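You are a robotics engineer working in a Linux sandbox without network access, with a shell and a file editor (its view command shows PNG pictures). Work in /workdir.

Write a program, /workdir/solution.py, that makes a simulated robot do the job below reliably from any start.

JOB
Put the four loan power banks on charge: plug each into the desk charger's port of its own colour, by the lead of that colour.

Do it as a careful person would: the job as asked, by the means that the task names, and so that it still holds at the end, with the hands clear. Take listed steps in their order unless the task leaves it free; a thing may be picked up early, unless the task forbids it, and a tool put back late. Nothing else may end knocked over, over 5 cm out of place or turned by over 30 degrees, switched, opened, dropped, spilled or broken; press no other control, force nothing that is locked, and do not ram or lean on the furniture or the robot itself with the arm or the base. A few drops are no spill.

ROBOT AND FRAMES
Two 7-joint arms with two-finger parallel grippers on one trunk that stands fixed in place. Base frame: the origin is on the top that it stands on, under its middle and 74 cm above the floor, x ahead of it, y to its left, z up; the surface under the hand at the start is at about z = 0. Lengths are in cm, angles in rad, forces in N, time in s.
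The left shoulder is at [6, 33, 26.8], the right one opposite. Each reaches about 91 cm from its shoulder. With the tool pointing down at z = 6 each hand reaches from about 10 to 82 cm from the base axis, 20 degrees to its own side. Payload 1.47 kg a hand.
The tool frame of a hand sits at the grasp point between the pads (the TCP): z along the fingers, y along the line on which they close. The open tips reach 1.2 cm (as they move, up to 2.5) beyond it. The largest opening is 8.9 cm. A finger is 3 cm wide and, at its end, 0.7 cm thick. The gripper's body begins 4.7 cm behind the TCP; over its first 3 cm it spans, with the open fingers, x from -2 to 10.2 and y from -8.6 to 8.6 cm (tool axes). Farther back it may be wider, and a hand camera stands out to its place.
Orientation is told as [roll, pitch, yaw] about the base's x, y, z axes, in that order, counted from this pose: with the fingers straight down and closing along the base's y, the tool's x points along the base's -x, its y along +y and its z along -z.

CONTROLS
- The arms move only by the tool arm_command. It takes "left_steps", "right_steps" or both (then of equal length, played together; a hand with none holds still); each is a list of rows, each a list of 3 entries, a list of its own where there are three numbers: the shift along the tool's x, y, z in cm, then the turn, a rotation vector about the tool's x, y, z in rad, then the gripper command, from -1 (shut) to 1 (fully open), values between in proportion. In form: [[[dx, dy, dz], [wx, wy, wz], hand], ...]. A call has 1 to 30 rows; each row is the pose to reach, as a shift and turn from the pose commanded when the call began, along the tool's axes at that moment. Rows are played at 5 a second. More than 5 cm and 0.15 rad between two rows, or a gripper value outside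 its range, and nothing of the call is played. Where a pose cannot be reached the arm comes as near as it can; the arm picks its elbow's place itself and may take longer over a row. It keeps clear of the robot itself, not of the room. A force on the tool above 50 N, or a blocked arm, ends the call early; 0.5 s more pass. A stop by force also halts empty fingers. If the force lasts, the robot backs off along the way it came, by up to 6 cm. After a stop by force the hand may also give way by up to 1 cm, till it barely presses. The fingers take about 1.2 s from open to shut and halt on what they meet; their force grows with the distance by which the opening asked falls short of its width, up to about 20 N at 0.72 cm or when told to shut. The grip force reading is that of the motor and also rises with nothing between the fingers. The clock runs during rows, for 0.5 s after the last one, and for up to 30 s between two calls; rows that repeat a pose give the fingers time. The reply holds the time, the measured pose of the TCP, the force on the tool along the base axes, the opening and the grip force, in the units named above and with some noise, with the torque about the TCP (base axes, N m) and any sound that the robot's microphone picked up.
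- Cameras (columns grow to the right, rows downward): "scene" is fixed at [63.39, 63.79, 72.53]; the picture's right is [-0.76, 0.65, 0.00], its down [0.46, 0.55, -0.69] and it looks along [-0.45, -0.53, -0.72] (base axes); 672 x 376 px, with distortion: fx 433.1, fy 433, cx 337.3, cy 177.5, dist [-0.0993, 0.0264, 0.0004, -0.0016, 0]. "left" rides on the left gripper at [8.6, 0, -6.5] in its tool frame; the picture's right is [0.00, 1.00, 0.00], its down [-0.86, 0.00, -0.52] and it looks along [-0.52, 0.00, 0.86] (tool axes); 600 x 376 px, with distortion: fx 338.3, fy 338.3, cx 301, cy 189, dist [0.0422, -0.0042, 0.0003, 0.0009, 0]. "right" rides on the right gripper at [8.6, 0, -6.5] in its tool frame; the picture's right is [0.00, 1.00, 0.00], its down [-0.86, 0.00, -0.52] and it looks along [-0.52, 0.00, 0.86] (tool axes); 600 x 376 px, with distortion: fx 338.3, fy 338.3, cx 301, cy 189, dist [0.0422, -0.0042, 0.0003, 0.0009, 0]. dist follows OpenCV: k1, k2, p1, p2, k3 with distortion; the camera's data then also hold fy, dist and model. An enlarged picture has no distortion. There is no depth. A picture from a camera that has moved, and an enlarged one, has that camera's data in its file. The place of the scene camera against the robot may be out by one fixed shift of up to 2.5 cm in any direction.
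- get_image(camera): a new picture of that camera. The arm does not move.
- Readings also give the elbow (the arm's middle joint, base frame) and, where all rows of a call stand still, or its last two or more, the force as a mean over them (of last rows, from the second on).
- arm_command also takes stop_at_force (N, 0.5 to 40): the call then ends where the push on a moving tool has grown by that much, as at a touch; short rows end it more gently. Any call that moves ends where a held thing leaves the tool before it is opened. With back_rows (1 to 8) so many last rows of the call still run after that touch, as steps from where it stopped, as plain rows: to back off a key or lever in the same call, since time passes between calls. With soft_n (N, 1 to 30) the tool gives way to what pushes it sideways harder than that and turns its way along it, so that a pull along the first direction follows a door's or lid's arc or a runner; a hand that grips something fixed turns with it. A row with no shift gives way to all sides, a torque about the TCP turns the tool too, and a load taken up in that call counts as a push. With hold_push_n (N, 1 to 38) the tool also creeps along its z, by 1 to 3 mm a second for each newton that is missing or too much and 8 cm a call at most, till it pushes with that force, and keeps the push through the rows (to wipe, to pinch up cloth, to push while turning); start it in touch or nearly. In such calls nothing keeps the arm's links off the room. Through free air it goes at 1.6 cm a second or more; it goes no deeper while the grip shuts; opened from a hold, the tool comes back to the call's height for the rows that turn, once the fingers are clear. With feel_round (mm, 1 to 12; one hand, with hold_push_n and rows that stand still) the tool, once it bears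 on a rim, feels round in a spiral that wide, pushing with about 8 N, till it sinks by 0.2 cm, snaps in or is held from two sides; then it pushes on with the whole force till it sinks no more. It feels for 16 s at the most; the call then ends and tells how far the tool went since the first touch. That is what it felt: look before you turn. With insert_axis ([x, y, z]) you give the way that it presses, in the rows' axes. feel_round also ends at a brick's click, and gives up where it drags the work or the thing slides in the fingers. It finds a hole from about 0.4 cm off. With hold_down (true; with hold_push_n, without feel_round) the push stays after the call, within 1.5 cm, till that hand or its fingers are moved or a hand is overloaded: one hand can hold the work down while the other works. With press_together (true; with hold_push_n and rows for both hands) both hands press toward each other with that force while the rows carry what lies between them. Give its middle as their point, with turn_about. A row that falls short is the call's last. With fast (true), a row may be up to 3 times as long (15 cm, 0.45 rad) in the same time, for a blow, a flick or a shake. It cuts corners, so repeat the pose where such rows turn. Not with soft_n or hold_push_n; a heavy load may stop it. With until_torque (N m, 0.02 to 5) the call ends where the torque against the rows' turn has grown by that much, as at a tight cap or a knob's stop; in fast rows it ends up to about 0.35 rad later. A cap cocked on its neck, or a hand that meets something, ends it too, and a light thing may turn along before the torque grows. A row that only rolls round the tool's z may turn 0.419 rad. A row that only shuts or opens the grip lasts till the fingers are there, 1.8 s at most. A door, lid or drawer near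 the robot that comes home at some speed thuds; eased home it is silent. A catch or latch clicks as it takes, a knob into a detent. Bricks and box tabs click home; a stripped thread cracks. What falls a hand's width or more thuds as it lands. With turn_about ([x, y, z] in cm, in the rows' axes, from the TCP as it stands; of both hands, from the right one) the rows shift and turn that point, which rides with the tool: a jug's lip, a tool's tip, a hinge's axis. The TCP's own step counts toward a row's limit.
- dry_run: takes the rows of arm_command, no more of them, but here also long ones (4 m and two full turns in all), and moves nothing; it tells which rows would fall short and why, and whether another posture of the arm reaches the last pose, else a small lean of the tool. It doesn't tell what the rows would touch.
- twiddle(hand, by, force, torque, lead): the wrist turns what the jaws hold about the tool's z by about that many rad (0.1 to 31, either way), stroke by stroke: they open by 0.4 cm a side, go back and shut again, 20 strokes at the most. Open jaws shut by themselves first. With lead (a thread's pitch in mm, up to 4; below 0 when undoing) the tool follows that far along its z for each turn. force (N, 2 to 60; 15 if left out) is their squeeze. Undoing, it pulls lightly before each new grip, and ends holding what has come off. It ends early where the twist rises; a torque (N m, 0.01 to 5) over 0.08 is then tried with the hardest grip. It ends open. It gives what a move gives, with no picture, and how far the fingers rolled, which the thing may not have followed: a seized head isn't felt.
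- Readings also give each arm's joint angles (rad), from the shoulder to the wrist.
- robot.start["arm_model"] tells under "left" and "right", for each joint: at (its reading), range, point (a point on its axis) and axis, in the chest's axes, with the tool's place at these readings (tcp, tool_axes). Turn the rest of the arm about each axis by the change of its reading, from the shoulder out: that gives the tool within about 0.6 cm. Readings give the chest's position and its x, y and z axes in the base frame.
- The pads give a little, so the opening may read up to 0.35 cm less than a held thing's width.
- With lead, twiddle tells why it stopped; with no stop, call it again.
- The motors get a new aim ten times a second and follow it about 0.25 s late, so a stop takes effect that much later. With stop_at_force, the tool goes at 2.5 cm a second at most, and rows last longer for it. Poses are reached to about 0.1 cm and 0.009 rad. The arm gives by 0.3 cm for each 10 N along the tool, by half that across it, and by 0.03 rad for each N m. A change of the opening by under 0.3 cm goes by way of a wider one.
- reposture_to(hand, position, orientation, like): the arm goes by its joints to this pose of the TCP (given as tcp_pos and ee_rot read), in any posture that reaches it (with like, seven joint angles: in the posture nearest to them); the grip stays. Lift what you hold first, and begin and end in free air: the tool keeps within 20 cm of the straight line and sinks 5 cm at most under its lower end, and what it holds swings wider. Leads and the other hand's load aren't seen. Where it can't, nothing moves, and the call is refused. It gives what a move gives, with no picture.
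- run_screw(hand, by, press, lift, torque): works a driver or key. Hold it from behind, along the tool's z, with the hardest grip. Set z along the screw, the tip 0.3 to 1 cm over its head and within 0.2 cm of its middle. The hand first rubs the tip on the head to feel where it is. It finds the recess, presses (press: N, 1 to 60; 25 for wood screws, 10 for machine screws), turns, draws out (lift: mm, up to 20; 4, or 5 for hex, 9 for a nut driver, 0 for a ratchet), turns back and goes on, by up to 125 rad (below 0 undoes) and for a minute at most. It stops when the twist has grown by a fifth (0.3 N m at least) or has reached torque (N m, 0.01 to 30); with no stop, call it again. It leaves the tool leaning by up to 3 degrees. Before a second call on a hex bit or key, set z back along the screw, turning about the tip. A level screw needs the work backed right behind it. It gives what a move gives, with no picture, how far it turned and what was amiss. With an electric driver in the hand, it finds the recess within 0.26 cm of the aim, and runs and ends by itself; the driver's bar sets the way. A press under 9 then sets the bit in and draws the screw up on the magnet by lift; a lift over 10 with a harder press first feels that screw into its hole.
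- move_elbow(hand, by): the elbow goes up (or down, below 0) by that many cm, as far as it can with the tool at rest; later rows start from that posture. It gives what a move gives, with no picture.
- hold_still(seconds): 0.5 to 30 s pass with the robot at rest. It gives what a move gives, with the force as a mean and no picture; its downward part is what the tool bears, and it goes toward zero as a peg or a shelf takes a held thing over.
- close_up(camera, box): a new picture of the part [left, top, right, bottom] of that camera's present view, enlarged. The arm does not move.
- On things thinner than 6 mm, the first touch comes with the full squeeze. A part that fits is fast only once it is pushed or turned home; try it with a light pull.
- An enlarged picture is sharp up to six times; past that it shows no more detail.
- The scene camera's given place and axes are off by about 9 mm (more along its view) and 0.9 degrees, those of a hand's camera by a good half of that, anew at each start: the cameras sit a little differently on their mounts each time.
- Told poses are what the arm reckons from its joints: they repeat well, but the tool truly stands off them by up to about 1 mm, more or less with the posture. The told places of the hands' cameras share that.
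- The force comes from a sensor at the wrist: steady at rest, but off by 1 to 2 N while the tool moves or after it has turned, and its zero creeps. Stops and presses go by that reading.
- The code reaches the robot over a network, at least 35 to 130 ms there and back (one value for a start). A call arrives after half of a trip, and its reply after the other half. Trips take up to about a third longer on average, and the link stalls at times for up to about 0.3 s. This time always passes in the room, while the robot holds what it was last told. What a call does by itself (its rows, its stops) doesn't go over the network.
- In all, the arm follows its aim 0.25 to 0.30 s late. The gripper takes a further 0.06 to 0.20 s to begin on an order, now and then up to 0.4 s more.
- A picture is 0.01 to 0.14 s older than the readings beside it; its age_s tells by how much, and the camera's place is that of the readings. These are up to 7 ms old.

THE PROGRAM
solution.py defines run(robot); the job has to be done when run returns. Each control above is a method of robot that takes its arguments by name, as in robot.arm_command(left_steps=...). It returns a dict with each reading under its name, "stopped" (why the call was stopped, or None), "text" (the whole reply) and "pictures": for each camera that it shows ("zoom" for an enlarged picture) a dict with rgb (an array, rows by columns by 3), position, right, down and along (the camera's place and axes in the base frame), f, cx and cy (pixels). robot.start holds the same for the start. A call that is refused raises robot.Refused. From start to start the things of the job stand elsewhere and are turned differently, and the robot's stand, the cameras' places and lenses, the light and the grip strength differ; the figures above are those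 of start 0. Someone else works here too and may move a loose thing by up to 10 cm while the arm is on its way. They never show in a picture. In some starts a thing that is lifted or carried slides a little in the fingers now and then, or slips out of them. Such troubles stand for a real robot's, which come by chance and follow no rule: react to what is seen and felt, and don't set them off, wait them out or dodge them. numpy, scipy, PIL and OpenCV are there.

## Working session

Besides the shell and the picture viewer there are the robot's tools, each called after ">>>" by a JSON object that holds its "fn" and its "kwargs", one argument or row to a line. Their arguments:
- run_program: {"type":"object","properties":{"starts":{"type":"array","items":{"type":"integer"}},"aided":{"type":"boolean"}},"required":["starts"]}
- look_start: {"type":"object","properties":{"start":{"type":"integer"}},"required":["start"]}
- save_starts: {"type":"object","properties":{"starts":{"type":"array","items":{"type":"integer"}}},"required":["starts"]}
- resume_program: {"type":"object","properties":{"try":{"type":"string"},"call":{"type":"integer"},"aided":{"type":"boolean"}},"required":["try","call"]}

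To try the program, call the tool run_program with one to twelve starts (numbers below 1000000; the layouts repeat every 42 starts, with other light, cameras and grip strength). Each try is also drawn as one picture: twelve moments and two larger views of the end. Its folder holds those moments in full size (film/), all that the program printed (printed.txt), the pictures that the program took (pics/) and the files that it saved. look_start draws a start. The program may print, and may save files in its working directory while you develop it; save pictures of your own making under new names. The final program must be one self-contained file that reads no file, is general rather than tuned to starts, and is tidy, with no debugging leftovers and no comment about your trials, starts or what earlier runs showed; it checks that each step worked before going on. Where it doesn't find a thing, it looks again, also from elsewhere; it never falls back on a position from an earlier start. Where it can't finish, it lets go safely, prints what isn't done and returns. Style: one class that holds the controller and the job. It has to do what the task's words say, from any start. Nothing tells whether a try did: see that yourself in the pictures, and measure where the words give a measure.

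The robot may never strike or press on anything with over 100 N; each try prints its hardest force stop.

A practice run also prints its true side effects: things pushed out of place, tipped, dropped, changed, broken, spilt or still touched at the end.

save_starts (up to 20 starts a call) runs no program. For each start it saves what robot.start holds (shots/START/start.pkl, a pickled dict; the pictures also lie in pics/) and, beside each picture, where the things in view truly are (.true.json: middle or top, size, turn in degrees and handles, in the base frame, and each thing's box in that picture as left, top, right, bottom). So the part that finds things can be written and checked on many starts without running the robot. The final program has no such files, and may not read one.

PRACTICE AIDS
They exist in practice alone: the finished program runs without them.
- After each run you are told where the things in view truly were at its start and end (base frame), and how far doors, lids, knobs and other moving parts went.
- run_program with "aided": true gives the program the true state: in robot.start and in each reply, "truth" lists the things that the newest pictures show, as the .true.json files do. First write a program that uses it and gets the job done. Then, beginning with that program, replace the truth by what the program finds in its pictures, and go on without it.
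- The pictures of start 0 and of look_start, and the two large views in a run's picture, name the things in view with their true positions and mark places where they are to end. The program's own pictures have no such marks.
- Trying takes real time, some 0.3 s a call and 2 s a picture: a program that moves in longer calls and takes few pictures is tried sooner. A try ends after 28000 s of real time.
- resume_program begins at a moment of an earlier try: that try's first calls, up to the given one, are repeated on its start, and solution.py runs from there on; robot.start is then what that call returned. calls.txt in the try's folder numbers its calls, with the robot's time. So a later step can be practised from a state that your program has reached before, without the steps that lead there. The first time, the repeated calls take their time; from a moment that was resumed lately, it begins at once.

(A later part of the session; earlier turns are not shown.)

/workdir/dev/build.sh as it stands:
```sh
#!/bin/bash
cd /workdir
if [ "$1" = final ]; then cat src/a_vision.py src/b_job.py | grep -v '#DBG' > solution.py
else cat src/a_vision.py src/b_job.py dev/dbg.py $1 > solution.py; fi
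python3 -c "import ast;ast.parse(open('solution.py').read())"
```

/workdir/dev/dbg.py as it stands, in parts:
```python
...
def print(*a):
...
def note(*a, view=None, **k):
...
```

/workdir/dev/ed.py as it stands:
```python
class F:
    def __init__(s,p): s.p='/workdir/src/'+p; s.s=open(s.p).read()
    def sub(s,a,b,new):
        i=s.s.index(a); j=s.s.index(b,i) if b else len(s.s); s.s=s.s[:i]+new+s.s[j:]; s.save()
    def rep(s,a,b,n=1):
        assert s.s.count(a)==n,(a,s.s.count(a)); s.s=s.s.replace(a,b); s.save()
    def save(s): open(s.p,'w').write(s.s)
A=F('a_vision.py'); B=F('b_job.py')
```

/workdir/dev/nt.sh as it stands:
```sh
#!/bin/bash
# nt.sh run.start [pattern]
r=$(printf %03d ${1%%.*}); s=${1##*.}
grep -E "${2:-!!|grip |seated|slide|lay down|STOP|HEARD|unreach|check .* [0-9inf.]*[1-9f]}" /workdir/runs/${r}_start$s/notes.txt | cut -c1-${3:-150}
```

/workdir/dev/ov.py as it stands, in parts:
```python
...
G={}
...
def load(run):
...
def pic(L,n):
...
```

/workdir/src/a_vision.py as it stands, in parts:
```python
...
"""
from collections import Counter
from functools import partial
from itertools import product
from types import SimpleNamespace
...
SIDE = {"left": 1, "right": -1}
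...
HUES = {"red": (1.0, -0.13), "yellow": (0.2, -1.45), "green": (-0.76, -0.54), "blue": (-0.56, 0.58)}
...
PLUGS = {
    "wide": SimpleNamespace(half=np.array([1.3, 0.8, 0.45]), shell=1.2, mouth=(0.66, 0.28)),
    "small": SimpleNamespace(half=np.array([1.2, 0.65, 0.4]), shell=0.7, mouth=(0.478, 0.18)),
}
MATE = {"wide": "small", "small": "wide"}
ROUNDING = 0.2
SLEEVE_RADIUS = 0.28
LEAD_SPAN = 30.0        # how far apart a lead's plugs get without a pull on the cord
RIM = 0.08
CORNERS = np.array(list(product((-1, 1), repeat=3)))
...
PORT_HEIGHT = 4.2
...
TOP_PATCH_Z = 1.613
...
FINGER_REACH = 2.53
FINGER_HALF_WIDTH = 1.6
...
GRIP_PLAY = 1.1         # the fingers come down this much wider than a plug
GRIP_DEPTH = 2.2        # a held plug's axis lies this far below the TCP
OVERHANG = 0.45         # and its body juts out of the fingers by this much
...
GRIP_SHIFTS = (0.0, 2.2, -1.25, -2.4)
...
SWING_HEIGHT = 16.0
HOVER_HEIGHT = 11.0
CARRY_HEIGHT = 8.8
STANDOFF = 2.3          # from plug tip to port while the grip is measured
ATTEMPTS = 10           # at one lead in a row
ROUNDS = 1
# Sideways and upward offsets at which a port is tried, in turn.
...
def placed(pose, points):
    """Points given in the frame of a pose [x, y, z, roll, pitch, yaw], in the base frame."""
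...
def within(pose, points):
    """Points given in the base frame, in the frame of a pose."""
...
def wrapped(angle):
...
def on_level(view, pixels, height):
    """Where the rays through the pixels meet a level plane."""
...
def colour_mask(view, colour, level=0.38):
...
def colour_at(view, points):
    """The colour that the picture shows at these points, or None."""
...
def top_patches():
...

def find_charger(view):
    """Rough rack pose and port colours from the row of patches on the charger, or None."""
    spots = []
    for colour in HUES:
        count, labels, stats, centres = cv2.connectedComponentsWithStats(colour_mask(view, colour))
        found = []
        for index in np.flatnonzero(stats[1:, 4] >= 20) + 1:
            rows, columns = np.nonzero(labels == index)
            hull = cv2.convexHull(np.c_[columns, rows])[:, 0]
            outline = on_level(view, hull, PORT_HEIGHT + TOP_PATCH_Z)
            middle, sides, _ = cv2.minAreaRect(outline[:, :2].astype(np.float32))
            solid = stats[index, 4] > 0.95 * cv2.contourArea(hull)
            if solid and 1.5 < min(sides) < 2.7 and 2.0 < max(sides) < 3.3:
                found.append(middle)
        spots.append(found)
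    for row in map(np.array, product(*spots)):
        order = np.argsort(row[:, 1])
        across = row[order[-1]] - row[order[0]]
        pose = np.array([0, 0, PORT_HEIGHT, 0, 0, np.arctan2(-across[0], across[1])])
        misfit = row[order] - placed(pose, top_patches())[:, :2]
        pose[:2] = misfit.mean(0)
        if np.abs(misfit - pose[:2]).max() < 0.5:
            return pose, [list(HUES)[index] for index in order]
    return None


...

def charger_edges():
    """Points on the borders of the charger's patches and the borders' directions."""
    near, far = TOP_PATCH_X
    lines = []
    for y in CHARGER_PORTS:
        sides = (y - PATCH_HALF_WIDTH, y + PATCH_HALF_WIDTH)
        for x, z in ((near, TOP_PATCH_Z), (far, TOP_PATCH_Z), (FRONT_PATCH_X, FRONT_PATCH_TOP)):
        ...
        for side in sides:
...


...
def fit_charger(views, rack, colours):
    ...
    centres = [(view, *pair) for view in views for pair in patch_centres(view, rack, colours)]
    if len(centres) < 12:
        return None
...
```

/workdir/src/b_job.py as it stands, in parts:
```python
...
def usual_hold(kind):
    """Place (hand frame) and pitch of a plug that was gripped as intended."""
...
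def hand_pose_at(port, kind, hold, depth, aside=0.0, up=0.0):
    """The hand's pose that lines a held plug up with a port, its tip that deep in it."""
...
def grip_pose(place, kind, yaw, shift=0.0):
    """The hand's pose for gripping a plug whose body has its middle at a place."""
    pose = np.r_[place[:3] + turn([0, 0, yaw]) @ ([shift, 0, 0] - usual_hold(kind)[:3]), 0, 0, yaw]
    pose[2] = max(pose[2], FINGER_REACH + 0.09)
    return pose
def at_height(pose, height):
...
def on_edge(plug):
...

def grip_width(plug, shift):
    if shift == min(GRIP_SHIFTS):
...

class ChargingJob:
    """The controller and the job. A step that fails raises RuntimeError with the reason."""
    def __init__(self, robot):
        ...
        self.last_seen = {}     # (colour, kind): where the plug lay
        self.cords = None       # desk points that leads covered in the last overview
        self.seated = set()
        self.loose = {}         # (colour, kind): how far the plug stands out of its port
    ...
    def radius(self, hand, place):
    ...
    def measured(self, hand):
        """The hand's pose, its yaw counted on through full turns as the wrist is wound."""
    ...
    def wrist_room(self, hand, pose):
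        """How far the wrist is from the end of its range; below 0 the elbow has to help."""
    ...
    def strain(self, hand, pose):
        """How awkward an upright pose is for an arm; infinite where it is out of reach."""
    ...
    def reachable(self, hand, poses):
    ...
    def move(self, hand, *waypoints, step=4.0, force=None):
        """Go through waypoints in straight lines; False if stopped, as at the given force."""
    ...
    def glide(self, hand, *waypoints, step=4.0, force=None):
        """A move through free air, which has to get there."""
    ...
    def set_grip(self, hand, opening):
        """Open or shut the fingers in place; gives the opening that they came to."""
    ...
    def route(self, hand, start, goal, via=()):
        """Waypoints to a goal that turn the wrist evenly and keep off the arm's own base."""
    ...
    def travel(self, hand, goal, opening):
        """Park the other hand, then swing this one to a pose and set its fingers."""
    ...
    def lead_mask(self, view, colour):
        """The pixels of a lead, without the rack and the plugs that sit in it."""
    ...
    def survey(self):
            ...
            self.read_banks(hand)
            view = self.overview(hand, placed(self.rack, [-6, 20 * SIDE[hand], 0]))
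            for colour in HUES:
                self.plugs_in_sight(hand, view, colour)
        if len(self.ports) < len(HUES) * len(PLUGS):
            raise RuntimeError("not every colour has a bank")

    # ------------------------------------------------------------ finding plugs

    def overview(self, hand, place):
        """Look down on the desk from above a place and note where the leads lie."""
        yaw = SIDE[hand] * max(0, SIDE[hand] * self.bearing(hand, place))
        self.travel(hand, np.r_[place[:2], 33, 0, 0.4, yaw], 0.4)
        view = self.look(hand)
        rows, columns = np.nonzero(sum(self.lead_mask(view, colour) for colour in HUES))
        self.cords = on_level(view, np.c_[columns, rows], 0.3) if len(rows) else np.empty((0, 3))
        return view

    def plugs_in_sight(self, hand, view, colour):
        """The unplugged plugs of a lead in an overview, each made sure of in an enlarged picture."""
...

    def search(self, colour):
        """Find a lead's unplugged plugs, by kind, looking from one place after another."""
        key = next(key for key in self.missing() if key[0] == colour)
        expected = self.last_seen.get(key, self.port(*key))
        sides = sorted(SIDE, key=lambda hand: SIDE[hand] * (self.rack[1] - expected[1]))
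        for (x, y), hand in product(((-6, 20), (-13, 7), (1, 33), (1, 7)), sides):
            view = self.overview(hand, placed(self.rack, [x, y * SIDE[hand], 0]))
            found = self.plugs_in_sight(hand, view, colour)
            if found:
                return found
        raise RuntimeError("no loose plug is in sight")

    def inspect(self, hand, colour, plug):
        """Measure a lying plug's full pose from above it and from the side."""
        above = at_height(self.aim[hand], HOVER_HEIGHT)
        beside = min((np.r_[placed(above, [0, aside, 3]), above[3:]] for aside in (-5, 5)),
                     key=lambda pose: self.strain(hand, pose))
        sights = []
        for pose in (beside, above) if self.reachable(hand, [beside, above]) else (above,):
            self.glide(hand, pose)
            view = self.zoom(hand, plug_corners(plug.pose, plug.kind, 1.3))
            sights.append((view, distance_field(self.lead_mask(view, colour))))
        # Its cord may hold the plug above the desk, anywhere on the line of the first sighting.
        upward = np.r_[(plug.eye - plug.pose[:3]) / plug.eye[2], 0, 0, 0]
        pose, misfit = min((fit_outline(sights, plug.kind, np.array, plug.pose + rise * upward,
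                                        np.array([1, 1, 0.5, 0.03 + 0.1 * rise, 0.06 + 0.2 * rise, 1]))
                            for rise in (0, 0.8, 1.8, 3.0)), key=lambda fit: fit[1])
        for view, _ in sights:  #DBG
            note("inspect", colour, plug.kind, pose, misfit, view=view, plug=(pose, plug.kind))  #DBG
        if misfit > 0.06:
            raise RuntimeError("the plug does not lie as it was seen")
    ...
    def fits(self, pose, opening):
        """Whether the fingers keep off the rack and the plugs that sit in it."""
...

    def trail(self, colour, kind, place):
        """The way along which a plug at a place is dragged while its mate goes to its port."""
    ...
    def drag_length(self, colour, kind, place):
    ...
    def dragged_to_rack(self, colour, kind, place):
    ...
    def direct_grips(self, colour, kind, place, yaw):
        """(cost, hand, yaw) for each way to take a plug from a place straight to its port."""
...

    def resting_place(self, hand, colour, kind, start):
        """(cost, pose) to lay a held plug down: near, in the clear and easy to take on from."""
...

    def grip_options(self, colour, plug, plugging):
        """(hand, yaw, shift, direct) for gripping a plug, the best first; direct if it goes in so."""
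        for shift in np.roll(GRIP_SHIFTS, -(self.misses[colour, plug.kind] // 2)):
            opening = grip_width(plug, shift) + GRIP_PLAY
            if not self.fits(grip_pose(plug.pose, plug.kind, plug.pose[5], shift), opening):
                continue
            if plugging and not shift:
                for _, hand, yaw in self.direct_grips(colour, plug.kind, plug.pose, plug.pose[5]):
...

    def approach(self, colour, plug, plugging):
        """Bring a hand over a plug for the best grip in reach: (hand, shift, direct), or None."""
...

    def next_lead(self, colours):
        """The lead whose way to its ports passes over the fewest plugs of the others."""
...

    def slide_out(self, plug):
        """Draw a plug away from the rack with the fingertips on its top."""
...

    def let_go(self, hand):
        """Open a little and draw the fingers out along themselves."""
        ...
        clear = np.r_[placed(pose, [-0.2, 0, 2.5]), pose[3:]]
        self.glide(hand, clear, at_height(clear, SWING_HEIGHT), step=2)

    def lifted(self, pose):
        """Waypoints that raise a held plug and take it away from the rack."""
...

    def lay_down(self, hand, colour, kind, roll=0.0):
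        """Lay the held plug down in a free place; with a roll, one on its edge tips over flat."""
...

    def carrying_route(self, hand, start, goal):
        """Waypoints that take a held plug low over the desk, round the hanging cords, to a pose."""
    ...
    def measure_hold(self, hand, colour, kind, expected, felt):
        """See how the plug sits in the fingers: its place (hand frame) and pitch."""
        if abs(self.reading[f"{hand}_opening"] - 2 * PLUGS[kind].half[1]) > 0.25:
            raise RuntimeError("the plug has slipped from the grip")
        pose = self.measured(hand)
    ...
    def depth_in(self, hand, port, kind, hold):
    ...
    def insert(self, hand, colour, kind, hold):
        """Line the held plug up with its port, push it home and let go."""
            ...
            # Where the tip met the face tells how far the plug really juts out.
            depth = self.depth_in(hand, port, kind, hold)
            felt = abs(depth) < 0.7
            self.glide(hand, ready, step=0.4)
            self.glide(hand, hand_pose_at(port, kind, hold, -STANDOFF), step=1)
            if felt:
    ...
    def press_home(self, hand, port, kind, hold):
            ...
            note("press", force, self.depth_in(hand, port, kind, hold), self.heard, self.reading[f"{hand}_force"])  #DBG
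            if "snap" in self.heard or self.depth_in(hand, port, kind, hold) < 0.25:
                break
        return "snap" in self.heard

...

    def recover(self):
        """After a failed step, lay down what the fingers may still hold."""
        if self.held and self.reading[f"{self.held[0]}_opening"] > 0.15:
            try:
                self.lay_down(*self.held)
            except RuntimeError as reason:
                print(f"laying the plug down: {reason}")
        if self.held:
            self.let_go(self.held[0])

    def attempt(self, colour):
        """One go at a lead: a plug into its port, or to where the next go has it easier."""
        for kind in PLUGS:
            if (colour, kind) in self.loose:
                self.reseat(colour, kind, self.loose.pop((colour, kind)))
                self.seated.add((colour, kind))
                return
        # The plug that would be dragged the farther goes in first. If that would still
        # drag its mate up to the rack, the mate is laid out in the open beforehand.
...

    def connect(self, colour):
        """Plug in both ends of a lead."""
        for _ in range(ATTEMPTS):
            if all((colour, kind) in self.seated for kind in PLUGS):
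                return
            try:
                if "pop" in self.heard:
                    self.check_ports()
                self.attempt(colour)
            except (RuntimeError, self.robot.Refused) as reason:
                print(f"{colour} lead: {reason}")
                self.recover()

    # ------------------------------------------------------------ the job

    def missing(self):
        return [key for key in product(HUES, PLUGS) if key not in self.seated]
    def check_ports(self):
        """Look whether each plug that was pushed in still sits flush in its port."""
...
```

```bash
cd /workdir && cp -r src src_016 && PYTHONPATH=dev python3 - <<'E'
from ed import *
A.rep("from collections import Counter\n","from collections import Counter, defaultdict\n")
A.rep("from itertools import product","from itertools import combinations, product")
A.sub("def find_charger(view):","def charger_edges():",'''def solid_patches(view, colour):
    """The level place and the pixel of each spot of a colour that is shaped like a top patch."""
    _, labels, stats, centres = cv2.connectedComponentsWithStats(colour_mask(view, colour))
    for index in np.flatnonzero(stats[1:, 4] >= 20) + 1:
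        rows, columns = np.nonzero(labels == index)
        hull = cv2.convexHull(np.c_[columns, rows])[:, 0]
        outline = on_level(view, hull, PORT_HEIGHT + TOP_PATCH_Z)
        middle, sides, _ = cv2.minAreaRect(outline[:, :2].astype(np.float32))
        solid = stats[index, 4] > 0.95 * cv2.contourArea(hull)
        if solid and 1.5 < min(sides) < 2.7 and 2.0 < max(sides) < 3.3:
            yield np.array(middle), centres[index]


def find_charger(view):
    """Rough rack pose and port colours, or None. Cords may lie over two of the four patches."""
    spots = sorted((place for colour in HUES for place, _ in solid_patches(view, colour)),
                   key=lambda place: place[1])
    for first, second in sorted(combinations(spots, 2), key=lambda pair: pair[0][1] - pair[1][1]):
        across = second - first
        for start, end in combinations(top_patches(), 2):
            if abs(np.linalg.norm(across) - np.linalg.norm(end - start)) < 0.5:
                pose = np.array([0, 0, PORT_HEIGHT, 0, 0, np.arctan2(-across[0], across[1])])
                pose[:2] = (first + second - placed(pose, start + end)[:2]) / 2
                colours = [colour_at(view, placed(pose, patch + CORNERS * [0.6, 0.8, 0]))
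                           for patch in top_patches()]
                if set(colours) == set(HUES):
                    return pose, colours
    return None


def patch_centres(view, rack, colours):
    """Pairs of a top patch's middle (rack frame) and its pixel."""
    return [(patch, pixel) for colour, patch in zip(colours, top_patches())
            for place, pixel in solid_patches(view, colour)
            if np.linalg.norm(place - placed(rack, patch)[:2]) < 2]


''')
A.rep("if len(centres) < 12:","if len(centres) < 9:")
E
cat > dev/t2.py <<'E'
import sys; sys.path.insert(0,'/workdir/dev')
from ov import *
import json
ok=0
for s in range(42):
    st=pickle.load(open(f'shots/{s}/start.pkl','rb'))
    r=[G['find_charger'](G['make_view'](st['pictures'][h],np.zeros(6),G['WHITE'])) for h in ('left','right')]
    print(s,[None if x is None else (x[0][[0,1,5]].round(2).tolist(),''.join(c[0] for c in x[1])) for x in r],end=' ;  ' if s%2==0 else '\n')
L=load('16.31')
def vw(L,n):
    p=dict(list(L['calls'][n-1][2]['pictures'].values())[0]); p['rgb']=pic(L,n)[...,::-1]
    return G['make_view'](p,np.zeros(6),G['WHITE'])
for n in (3,6,9,12,15,18): print(n,G['find_charger'](vw(L,n)))
for run in '16.1 16.3 16.7 16.8 16.11 16.16 16.28'.split():
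    L=load(run); s=int(run.split('.')[1]); st=pickle.load(open(f'shots/{s}/start.pkl','rb'))
    cand=[G['make_view'](st['pictures'][h],np.zeros(6),G['WHITE']) for h in ('left','right')]+[vw(L,i+1) for i,c in enumerate(L['calls'][:8]) if c[0]=='get_image']
    rack,cols=next(filter(None,map(G['find_charger'],cand)))
    ns=[i+1 for i,c in enumerate(L['calls']) if c[0]=='close_up'][:5]
    vs=[vw(L,n) for n in ns]
    print(run,[len(G['patch_centres'](v,rack,cols)) for v in vs],G['fit_charger'](vs,rack,cols))
E
python3 dev/t2.py; dev/nt.sh 16.28 calibrated 200
```

```text
0 [([41.61, -0.43, -0.0], 'bgry'), ([42.68, 0.49, -0.0], 'bgry')] ;  1 [([42.79, -10.14, 0.01], 'bgry'), None]
2 [([43.33, 0.71, -0.0], 'bgry'), ([43.09, -0.57, -0.0], 'bgry')] ;  3 [([42.08, -0.49, -0.0], 'bgry'), ([42.71, 0.15, 0.01], 'bgry')]
4 [([42.71, -4.46, 0.01], 'bgry'), ([41.56, -6.2, 0.0], 'bgry')] ;  5 [None, ([42.15, 10.36, 0.0], 'bgry')]
6 [([43.01, 5.28, 0.0], 'bgry'), ([42.94, 4.7, 0.01], 'bgry')] ;  7 [([42.51, -5.44, 0.0], 'bgry'), ([42.12, -5.0, 0.0], 'bgry')]
8 [([42.34, 0.08, 0.0], 'bgry'), ([41.68, -0.61, 0.0], 'bgry')] ;  9 [([42.81, -0.91, 0.01], 'bgry'), ([42.37, -0.41, 0.0], 'bgry')]
10 [([42.36, -0.37, 0.0], 'bgry'), ([42.33, -0.84, 0.0], 'bgry')] ;  11 [([42.06, 9.37, 0.01], 'bgry'), None]
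12 [([42.22, -0.51, -0.0], 'bgry'), ([42.32, 0.48, 0.0], 'bgry')] ;  13 [([42.93, -4.76, 0.01], 'bgry'), ([42.15, -5.47, 0.01], 'bgry')]
14 [([41.64, -1.08, 0.02], 'bgry'), None] ;  15 [([42.41, -4.45, -0.01], 'bgry'), ([42.45, -4.77, 0.01], 'bgry')]
16 [([41.91, -9.08, -0.01], 'bgry'), ([42.44, -9.43, 0.0], 'bgry')] ;  17 [([43.29, -0.72, -0.01], 'bgry'), ([42.66, -0.33, -0.0], 'bgry')]
18 [([42.26, 4.33, -0.01], 'bgry'), ([42.5, 4.39, -0.0], 'bgry')] ;  19 [None, ([42.28, 9.51, -0.0], 'bgry')]
20 [([42.83, -0.39, -0.0], 'bgry'), ([42.2, -0.14, -0.02], 'bgry')] ;  21 [([41.85, 10.2, 0.0], 'bgry'), ([41.87, 10.35, 0.0], 'bgry')]
22 [([41.75, 5.11, 0.0], 'bgry'), ([42.47, 4.7, -0.02], 'bgry')] ;  23 [([42.77, -0.72, 0.01], 'bgry'), None]
24 [([42.29, -0.02, -0.0], 'bgry'), ([43.43, 0.16, -0.0], 'bgry')] ;  25 [([42.44, -0.25, 0.0], 'bgry'), None]
26 [([42.58, -4.95, -0.0], 'bgry'), ([42.83, -5.27, 0.0], 'bgry')] ;  27 [([42.56, -4.5, 0.0], 'bgry'), ([42.59, -4.83, 0.0], 'bgry')]
28 [([41.92, 9.76, 0.01], 'bgry'), ([42.62, 10.0, -0.01], 'bgry')] ;  29 [([42.77, 0.39, 0.01], 'bgry'), ([42.52, -0.98, -0.01], 'bgry')]
30 [([41.95, -0.0, 0.0], 'bgry'), ([42.44, -1.02, 0.01], 'bgry')] ;  31 [([43.07, -5.93, -0.0], 'bgry'), ([41.79, -4.71, 0.0], 'bgry')]
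32 [([42.63, 4.9, -0.01], 'bgry'), ([42.63, 6.25, 0.01], 'bgry')] ;  33 [([42.44, -0.78, 0.01], 'bgry'), ([42.42, -0.15, -0.0], 'bgry')]
34 [([41.85, -1.22, -0.0], 'bgry'), ([41.91, 0.13, -0.0], 'bgry')] ;  35 [None, ([42.16, -4.92, -0.01], 'bgry')]
36 [([43.03, -0.43, 0.01], 'bgry'), ([42.69, 0.46, -0.0], 'bgry')] ;  37 [([42.8, 10.13, 0.0], 'bgry'), ([42.55, 10.59, -0.0], 'bgry')]
38 [None, ([42.67, 5.76, 0.01], 'bgry')] ;  39 [([42.43, -0.12, -0.0], 'bgry'), ([42.42, 0.79, -0.01], 'bgry')]
40 [([42.29, 0.17, -0.0], 'bgry'), ([41.71, -0.18, -0.0], 'bgry')] ;  41 [([42.33, -5.63, -0.0], 'bgry'), None]
3 (array([42.886, -5.88 ,  4.2  ,  0.   ,  0.   ,  0.02 ]), ['blue', 'green', 'red', 'yellow'])
6 (array([41.929, -4.749,  4.2  ,  0.   ,  0.   ,  0.   ]), ['blue', 'green', 'red', 'yellow'])
9 None
12 (array([41.85 , -4.768,  4.2  ,  0.   ,  0.   ,  0.005]), ['blue', 'green', 'red', 'yellow'])
15 None
18 (array([41.901, -4.571,  4.2  ,  0.   ,  0.   ,  0.001]), ['blue', 'green', 'red', 'yellow'])
16.1 [4, 4, 4, 4, 4] (array([ 0.147, -0.576,  0.897,  0.005,  0.006,  0.   ]), array([42.519, -9.908,  4.136,  0.   ,  0.   ,  0.003]))
16.3 [4, 4, 4, 4, 4] (array([ 0.043, -0.141, -0.274, -0.004,  0.01 , -0.011]), array([42.544,  0.077,  4.039,  0.   ,  0.   ,  0.002]))
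16.7 [4, 4, 4, 4, 4] (array([ 0.178,  0.082,  0.276,  0.007,  0.006, -0.   ]), array([42.539, -4.979,  4.112,  0.   ,  0.   , -0.001]))
16.8 [4, 4, 4, 4, 4] (array([ 0.486,  0.584,  0.111, -0.   ,  0.004, -0.006]), array([42.439, -0.015,  4.135,  0.   ,  0.   ,  0.   ]))
16.11 [4, 4, 4, 4, 4] (array([-0.143,  0.009, -0.138,  0.002,  0.004, -0.002]), array([42.498, 10.111,  4.041,  0.   ,  0.   ,  0.001]))
16.16 [4, 4, 4, 4, 4] (array([-0.087, -0.101,  0.473, -0.001,  0.008, -0.002]), array([42.376, -9.979,  4.046,  0.   ,  0.   , -0.002]))
16.28 [4, 4, 4, 4, 4] (array([ 0.158,  0.221, -0.487, -0.005,  0.006,  0.008]), array([42.491, 10.017,  4.179,  0.   ,  0.   ,  0.   ]))
[15 15s] calibrated right [ 0.156  0.22  -0.487 -0.005  0.006  0.008] [42.49  10.017  4.179  0.     0.     0.   ] [-0.006 -0.037]
[41 36s] calibrated left [-0.173  0.516  0.839 -0.002 -0.002 -0.01 ] [42.446  9.96   4.262  0.     0.     0.   ] [-0.005 -0.036]
```

```bash
cd /workdir && PYTHONPATH=dev python3 - <<'E'
from ed import *
B.sub("def grip_width(plug, shift):","class ChargingJob",'''def grip_opening(plug, shift):
    """How far the fingers are open as they come down on a plug."""
    if shift == GRIP_SHIFTS[-1]:
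        return CORD_OPENING
    return 2 * PLUGS[plug.kind].half[2 if on_edge(plug) else 1] + GRIP_PLAY


''')
B.rep('''        self.cords = None       # desk points that leads covered in the last overview
''','''        self.cords = {}         # colour: desk points that the lead covered in the last overview
        self.bad_places = defaultdict(list)     # (colour, kind): where the plug lay awkwardly
''')
B.rep('''        rows, columns = np.nonzero(sum(self.lead_mask(view, colour) for colour in HUES))
        self.cords = on_level(view, np.c_[columns, rows], 0.3) if len(rows) else np.empty((0, 3))
        return view
''','''        for colour in HUES:
            pixels = np.argwhere(self.lead_mask(view, colour))[:, ::-1]
            self.cords[colour] = on_level(view, pixels, 0.2) if len(pixels) else np.empty((0, 3))
        return view

    def overviews(self, place):
        """(hand, overview) from one point after another, on the side of a place first."""
        sides = sorted(SIDE, key=lambda hand: SIDE[hand] * (self.rack[1] - place[1]))
        for (x, y), hand in product(LOOKOUTS, sides):
            yield hand, self.overview(hand, placed(self.rack, [x, y * SIDE[hand], 0]))

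    def expected_place(self, colour, kind):
        if (colour, kind) in self.seated:
            return self.port(colour, kind)[:3]
        return self.last_seen.get((colour, kind), self.port(colour, kind)[:3])
''')
B.rep("view = self.overview(hand, placed(self.rack, [-6, 20 * SIDE[hand], 0]))","_, view = next(self.overviews(self.shoulder[hand]))")
B.sub("    def search(self, colour):","    def inspect(",'''    def search(self, colour, place):
        """A lead's unplugged plugs, as the first overview that shows any has them."""
        for hand, view in self.overviews(place):
            found = self.plugs_in_sight(hand, view, colour)
            if found:
                return list(found.values())
        return []

''')
B.rep("    def trail(self, colour, kind, place):",'''    def can_straddle(self, colour, pose, opening):
        """Whether the fingers have room at a pose and catch no other lead there."""
        others = within(pose, np.concatenate([self.cords[other] for other in HUES if other != colour]))
        caught = (np.abs(others[:, :2]) < [FINGER_HALF_WIDTH, opening / 2 + 0.2]).all(1)
        return caught.sum() < 8 and self.fits(pose, opening)

    def trail(self, colour, kind, place):''')
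B.sub("    def resting_place(","    def grip_options(",'''    def resting_place(self, hand, colour, kind, start, slack=0.0, untwist=False):
        """(cost, pose) to lay a held lead down: near, in the clear and easy to take on from.

        slack is the length of cord between fingers and plug. A cord untwists where it lies straight.
        """
        clutter = cKDTree(np.concatenate([*self.cords.values(), [self.rack[:3]]])[:, :2])
        mate_is_in = (colour, MATE[kind]) in self.seated
        mate = self.expected_place(colour, MATE[kind])
        options = []
        for x, y in product(np.arange(18, self.rack[0] - 6 - slack, 2.5), np.arange(-36, 37, 3.0)):
            place = np.array([x, start[1] + y, PLUGS[kind].half[2]])
            span = np.linalg.norm(place[:2] - mate[:2])
            if span > LEAD_SPAN - 2 - slack * mate_is_in:
                continue
            if mate_is_in or not self.dragged_to_rack(colour, kind, place + [3, 0, 0]):
                cost = 0.1 * np.linalg.norm(place[:2] - start[:2]) + max(0, 4.5 - clutter.query(place[:2])[0])
                cost += sum(0.5 * max(0, 9 + slack - np.linalg.norm(place[:2] - bad[:2]))
                            for bad in self.bad_places[colour, kind])
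                options.append((cost + 0.3 * untwist * max(0, 25 - span), place))
        best = (np.inf, start)
        for cost, place in sorted(options, key=lambda option: option[0]):
            straight = np.arctan2(*(place - mate)[1::-1])
            for swing in np.arange(-2.8, 2.9, 0.4) if cost < best[0] else ():
                pose = grip_pose(place, kind, start[5] + swing)
                total = cost + 0.6 * abs(swing) + self.strain(hand, pose)
                total += 1.8 * untwist * abs(wrapped(pose[5] - straight))
                for spring in (-0.3, 0.3) if not slack else ():
                    onward = self.direct_grips(colour, kind, place, pose[5] + spring) if total < best[0] else []
                    total += 0.3 * onward[0][0] if onward else np.inf
                if total < best[0]:
                    best = (total, pose)
        return best

''')
B.rep('''        for shift in np.roll(GRIP_SHIFTS, -(self.misses[colour, plug.kind] // 2)):
            opening = grip_width(plug, shift) + GRIP_PLAY
            if not self.fits(grip_pose(plug.pose, plug.kind, plug.pose[5], shift), opening):
                continue
''','''        for shift in GRIP_SHIFTS[self.misses[colour, plug.kind] // 2:]:
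            pose = grip_pose(plug.pose, plug.kind, plug.pose[5], shift)
            if not self.can_straddle(colour, pose, grip_opening(plug, shift)):
                note("no room", shift, self.fits(pose, grip_opening(plug, shift)))  #DBG
                continue
''')
B.sub("    def approach(self","    def next_lead(",'''    def cord_grips(self, colour, kind):
        """(hand, pose) for gripping a cord where it lies straight and free, the nearest to a plug first."""
        points, near = self.cords[colour], self.expected_place(colour, kind)
        shunned = list(self.bad_places[colour, kind])
        for point in points[np.argsort(np.linalg.norm(points - near, axis=1))]:
            piece = points[np.linalg.norm(points - point, axis=1) < 2, :2]
            if len(piece) < 20 or any(np.linalg.norm(point[:2] - place[:2]) < 1.5 for place in shunned):
                continue
            spreads, axes = np.linalg.eigh(np.cov(piece.T))
            pose = np.r_[piece.mean(0), DESK_GRIP, 0, 0, np.arctan2(axes[1, 1], axes[0, 1])]
            if spreads[0] < 0.04 and spreads[1] > 0.9 and self.can_straddle(colour, pose, CORD_OPENING + 0.6):
                shunned.append(point)
                ways = product(SIDE, pose + np.outer(range(-2, 3), [0, 0, 0, 0, 0, np.pi]))
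                way = min(ways, key=lambda way: self.strain(*way) + self.radius(*way) / 50 - self.wrist_room(*way) / 10)
                if np.isfinite(self.strain(*way)):
                    yield way

    def hover(self, hand, way):
        """Bring a hand high over the first of some poses; whether it can go through them from there."""
        try:
            self.travel(hand, at_height(way[0], SWING_HEIGHT), self.opening[hand])
        except self.robot.Refused:
            note("unreachable (refused)", hand, way[0])  #DBG
            return False
        self.opening[hand] = 4.0
        return self.reachable(hand, way)

    def approach(self, colour, plug, plugging):
        """Bring a hand over a plug for the best grip in reach: (hand, shift, direct), or None."""
        for hand, yaw, shift, direct in self.grip_options(colour, plug, plugging):
            way = [grip_pose(plug.pose, plug.kind, yaw, shift)]
            if direct:
                port = self.port(colour, plug.kind)
                way += self.carrying_route(hand, way[0], hand_pose_at(port, plug.kind, usual_hold(plug.kind), 0))
            if self.hover(hand, way):
                note("grip", colour, plug.kind, hand, yaw, shift, direct)  #DBG
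                return hand, shift, direct
            note("unreachable", hand, yaw)  #DBG
        return None

''')
B.sub("    def slide_out(self, plug):","    def let_go(",'''    def close_on(self, hand, key, pose, opening, least):
        """Lower the open fingers to a pose and shut them on something of the least thickness given."""
        self.opening[hand] = opening
        self.glide(hand, at_height(pose, HOVER_HEIGHT - 1), at_height(pose, pose[2] + 1.6), step=2.5)
        self.move(hand, pose, step=0.25, force=4)
        self.held = hand, *key
        thickness = self.set_grip(hand, 0)
        note("picked", hand, self.measured(hand) - pose, thickness)  #DBG
        if thickness < least:
            self.let_go(hand)
            raise RuntimeError(f"the grip missed: the fingers shut to {thickness:.2f} cm")

    def pick(self, hand, colour, plug, shift=0.0):
        """Grip the plug under the hand by its sides; gives the hold that is to be expected."""
        yaw = self.aim[hand][5]
        pose = grip_pose(plug.pose, plug.kind, yaw + wrapped(plug.pose[5] - yaw), shift)
        least = CORD_WIDTH / 2 if shift == GRIP_SHIFTS[-1] else 2 * CORD_WIDTH
        self.close_on(hand, (colour, plug.kind), pose, grip_opening(plug, shift), least)
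        return np.r_[within(self.measured(hand), plug.pose[:3]) * [1, 0, 1], plug.pose[4]]

    def grips_across(self, hand, width):
        """Whether the fingers hold something of this width; their pads give a little."""
        return -0.25 < self.reading[f"{hand}_opening"] - width < 0.1

    def tug(self, colour, kind):
        """Pull a plug that is hidden, or that the fingers cannot get at, into the open by its cord."""
        near = self.expected_place(colour, kind)
        self.bad_places[colour, kind].append(near)
        for _ in self.overviews(near):
            for hand, pose in self.cord_grips(colour, kind):
                if self.hover(hand, [pose]):
                    note("tug", colour, kind, hand, pose, near)  #DBG
                    self.bad_places[colour, kind].append(pose)
                    self.close_on(hand, (colour, kind), pose, CORD_OPENING + 0.4, CORD_WIDTH / 2)
                    self.lay_down(hand, colour, kind, np.clip(np.linalg.norm(pose[:2] - near[:2]), 3, 8))
                    return
        raise RuntimeError("no part of the lead can be gripped")

''')
B.sub("    def lay_down(self","    def carrying_route(",'''    def lay_down(self, hand, colour, kind, slack=0.0, untwist=False):
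        """Lay the held lead down in a free place; a plug that is held on edge is tipped over."""
        cost, pose = self.resting_place(hand, colour, kind, self.aim[hand], slack, untwist)
        up, back = self.lifted(self.aim[hand])
        above = at_height(pose, CARRY_HEIGHT) if np.isfinite(cost) else back
        self.glide(hand, up, step=2)
        # A cord that comes taut ends the way early, before it pulls a plug out.
        self.move(hand, *self.route(hand, back, above), step=2, force=6)
        roll = 0.0
        if self.grips_across(hand, 2 * PLUGS[kind].half[2]):
            self.tipping_way *= -1
            roll = 0.75 * self.tipping_way
        low = np.r_[self.aim[hand][:2], 0.9 + 1.3 * abs(np.sin(roll)), roll, 0, self.aim[hand][5]]
        self.last_seen[colour, kind] = low[:3].copy()
        low[:3] = placed(low, [0, 0, FINGER_REACH])
        note("lay down", cost, pose, roll, slack, untwist, self.aim[hand] - above)  #DBG
        self.glide(hand, at_height(low, low[2] + 0.6), step=2)
        self.move(hand, at_height(low, low[2] - 0.85), step=0.2, force=3)
        self.let_go(hand)

''')
B.rep('''        if abs(self.reading[f"{hand}_opening"] - 2 * PLUGS[kind].half[1]) > 0.25:
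''','''        if not self.grips_across(hand, 2 * PLUGS[kind].half[1]):
''')
B.rep('''            if "snap" in self.heard or self.depth_in(hand, port, kind, hold) < 0.25:
                break
''','''            depth = self.depth_in(hand, port, kind, hold)
            if depth > PLUGS[kind].shell - 0.03 if "snap" in self.heard else depth < 0.25:
                break
''')
B.rep("                self.lay_down(*self.held)\n","                self.lay_down(*self.held, untwist=True)\n")
B.sub("        # The plug that would be dragged the farther","    def connect(",'''        key = next(key for key in self.missing() if key[0] == colour)
        plugs = self.search(colour, self.expected_place(*key))
        if not plugs:
            return self.tug(*key)
        # The plug that would be dragged the farther goes in first. If that would still
        # drag its mate up to the rack, the mate is laid out in the open beforehand.
        plug, *mates = sorted(plugs, key=lambda plug: -self.drag_length(colour, plug.kind, plug.pose[:3]))
        staging = bool(mates) and self.dragged_to_rack(colour, mates[0].kind, mates[0].pose[:3])
        plug = mates[0] if staging else plug
        key = colour, plug.kind
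        grip = self.approach(colour, plug, not staging and not on_edge(plug))
        if not grip:
            self.misses[key] = 0
            return self.tug(*key)
        hand, shift, direct = grip
        self.misses[key] += 1
        plug = self.inspect(hand, colour, plug)
        hold = self.pick(hand, colour, plug, shift)
        self.misses[key] = 0
        rolled = shift != GRIP_SHIFTS[-1] and not self.grips_across(hand, 2 * PLUGS[plug.kind].half[1])
        if rolled:
            self.bad_places[key].append(plug.pose)
        if rolled or not direct:
            return self.lay_down(hand, *key, untwist=rolled)
        self.insert(hand, *key, hold)
        self.seated.add(key)

''')
B.rep("pose[2] = max(pose[2], FINGER_REACH + 0.09)","pose[2] = max(pose[2], DESK_GRIP)")
A.rep("GRIP_DEPTH = 2.2 ","CORD_OPENING = 1.7\nDESK_GRIP = 2.62        # height of the TCP with the fingertips just off the desk\nGRIP_DEPTH = 2.2 ")
A.rep("SLEEVE_RADIUS = 0.28\n","SLEEVE_RADIUS = 0.28\nCORD_WIDTH = 0.28\n")
A.rep("ATTEMPTS = 10 ","LOOKOUTS = ((-6, 20), (-13, 7), (1, 33), (1, 7))    # in the rack's frame, to a hand's own side\nATTEMPTS = 10 ")
A.rep("ROUNDS = 1","ROUNDS = 2")
E
dev/build.sh && grep -n "leaves\|left the\|no longer" runs/*/notes.txt runs/*/printed.txt | head -5; python3 - <<'E'
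import sys; sys.path.insert(0,'/workdir/dev')
from ov import *
import collections,glob
c=collections.Counter()
for d in glob.glob('/workdir/runs/01[3-6]*/log.pkl'):
    L=pickle.load(open(d,'rb'))
    for x in L['calls']:
        if x[2].get('stopped'): c[re.sub(r'[-\d.]+','#',x[2]['stopped'])]+=1
for k,v in c.items(): print(v,k)
E
```

```text
65 stopped in row # (left hand): the force on the tool changed by as much as was asked; the commanded pose now lies on the row's line, as far along as the tool got
76 stopped in row # (right hand): the force on the tool changed by as much as was asked; the commanded pose now lies on the row's line, as far along as the tool got
```

```bash
cd /workdir && PYTHONPATH=dev python3 - <<'E'
from ed import *
B.rep("        self.glide(hand, clear, at_height(clear, SWING_HEIGHT), step=2)","        self.move(hand, clear, at_height(clear, SWING_HEIGHT), step=2)")
B.sub("    def recover(self):","    def attempt(",'''    def recover(self):
        """After a failed step, lay down what the fingers may still hold."""
        if not self.held:
            return
        hand, colour, kind = self.held
        self.last_seen[colour, kind] = self.aim[hand][:3] * [1, 1, 0]
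        try:
            if self.reading[f"{hand}_opening"] > CORD_WIDTH / 2:
                self.lay_down(hand, colour, kind, untwist=True)
        except RuntimeError as reason:
            print(f"laying the plug down: {reason}")
        if self.held:
            self.let_go(hand)

''')
B.sub("    def connect(self, colour):","    # ------------------------------------------------------------ the job",'''    def connect(self, colour):
        """Plug in both ends of a lead, or leave it for the next round if that keeps failing."""
        failures = 0
        for _ in range(ATTEMPTS):
            if failures == PATIENCE or all((colour, kind) in self.seated for kind in PLUGS):
                return
            try:
                if "pop" in self.heard:
                    self.check_ports()
                self.attempt(colour)
            except (RuntimeError, self.robot.Refused) as reason:
                print(f"{colour} lead: {reason}")
                failures += 1
                self.recover()

''')
A.rep("ROUNDS = 2","PATIENCE = 3            # of them may fail\nROUNDS = 2")
E
dev/build.sh
```

```text
(no output)
```

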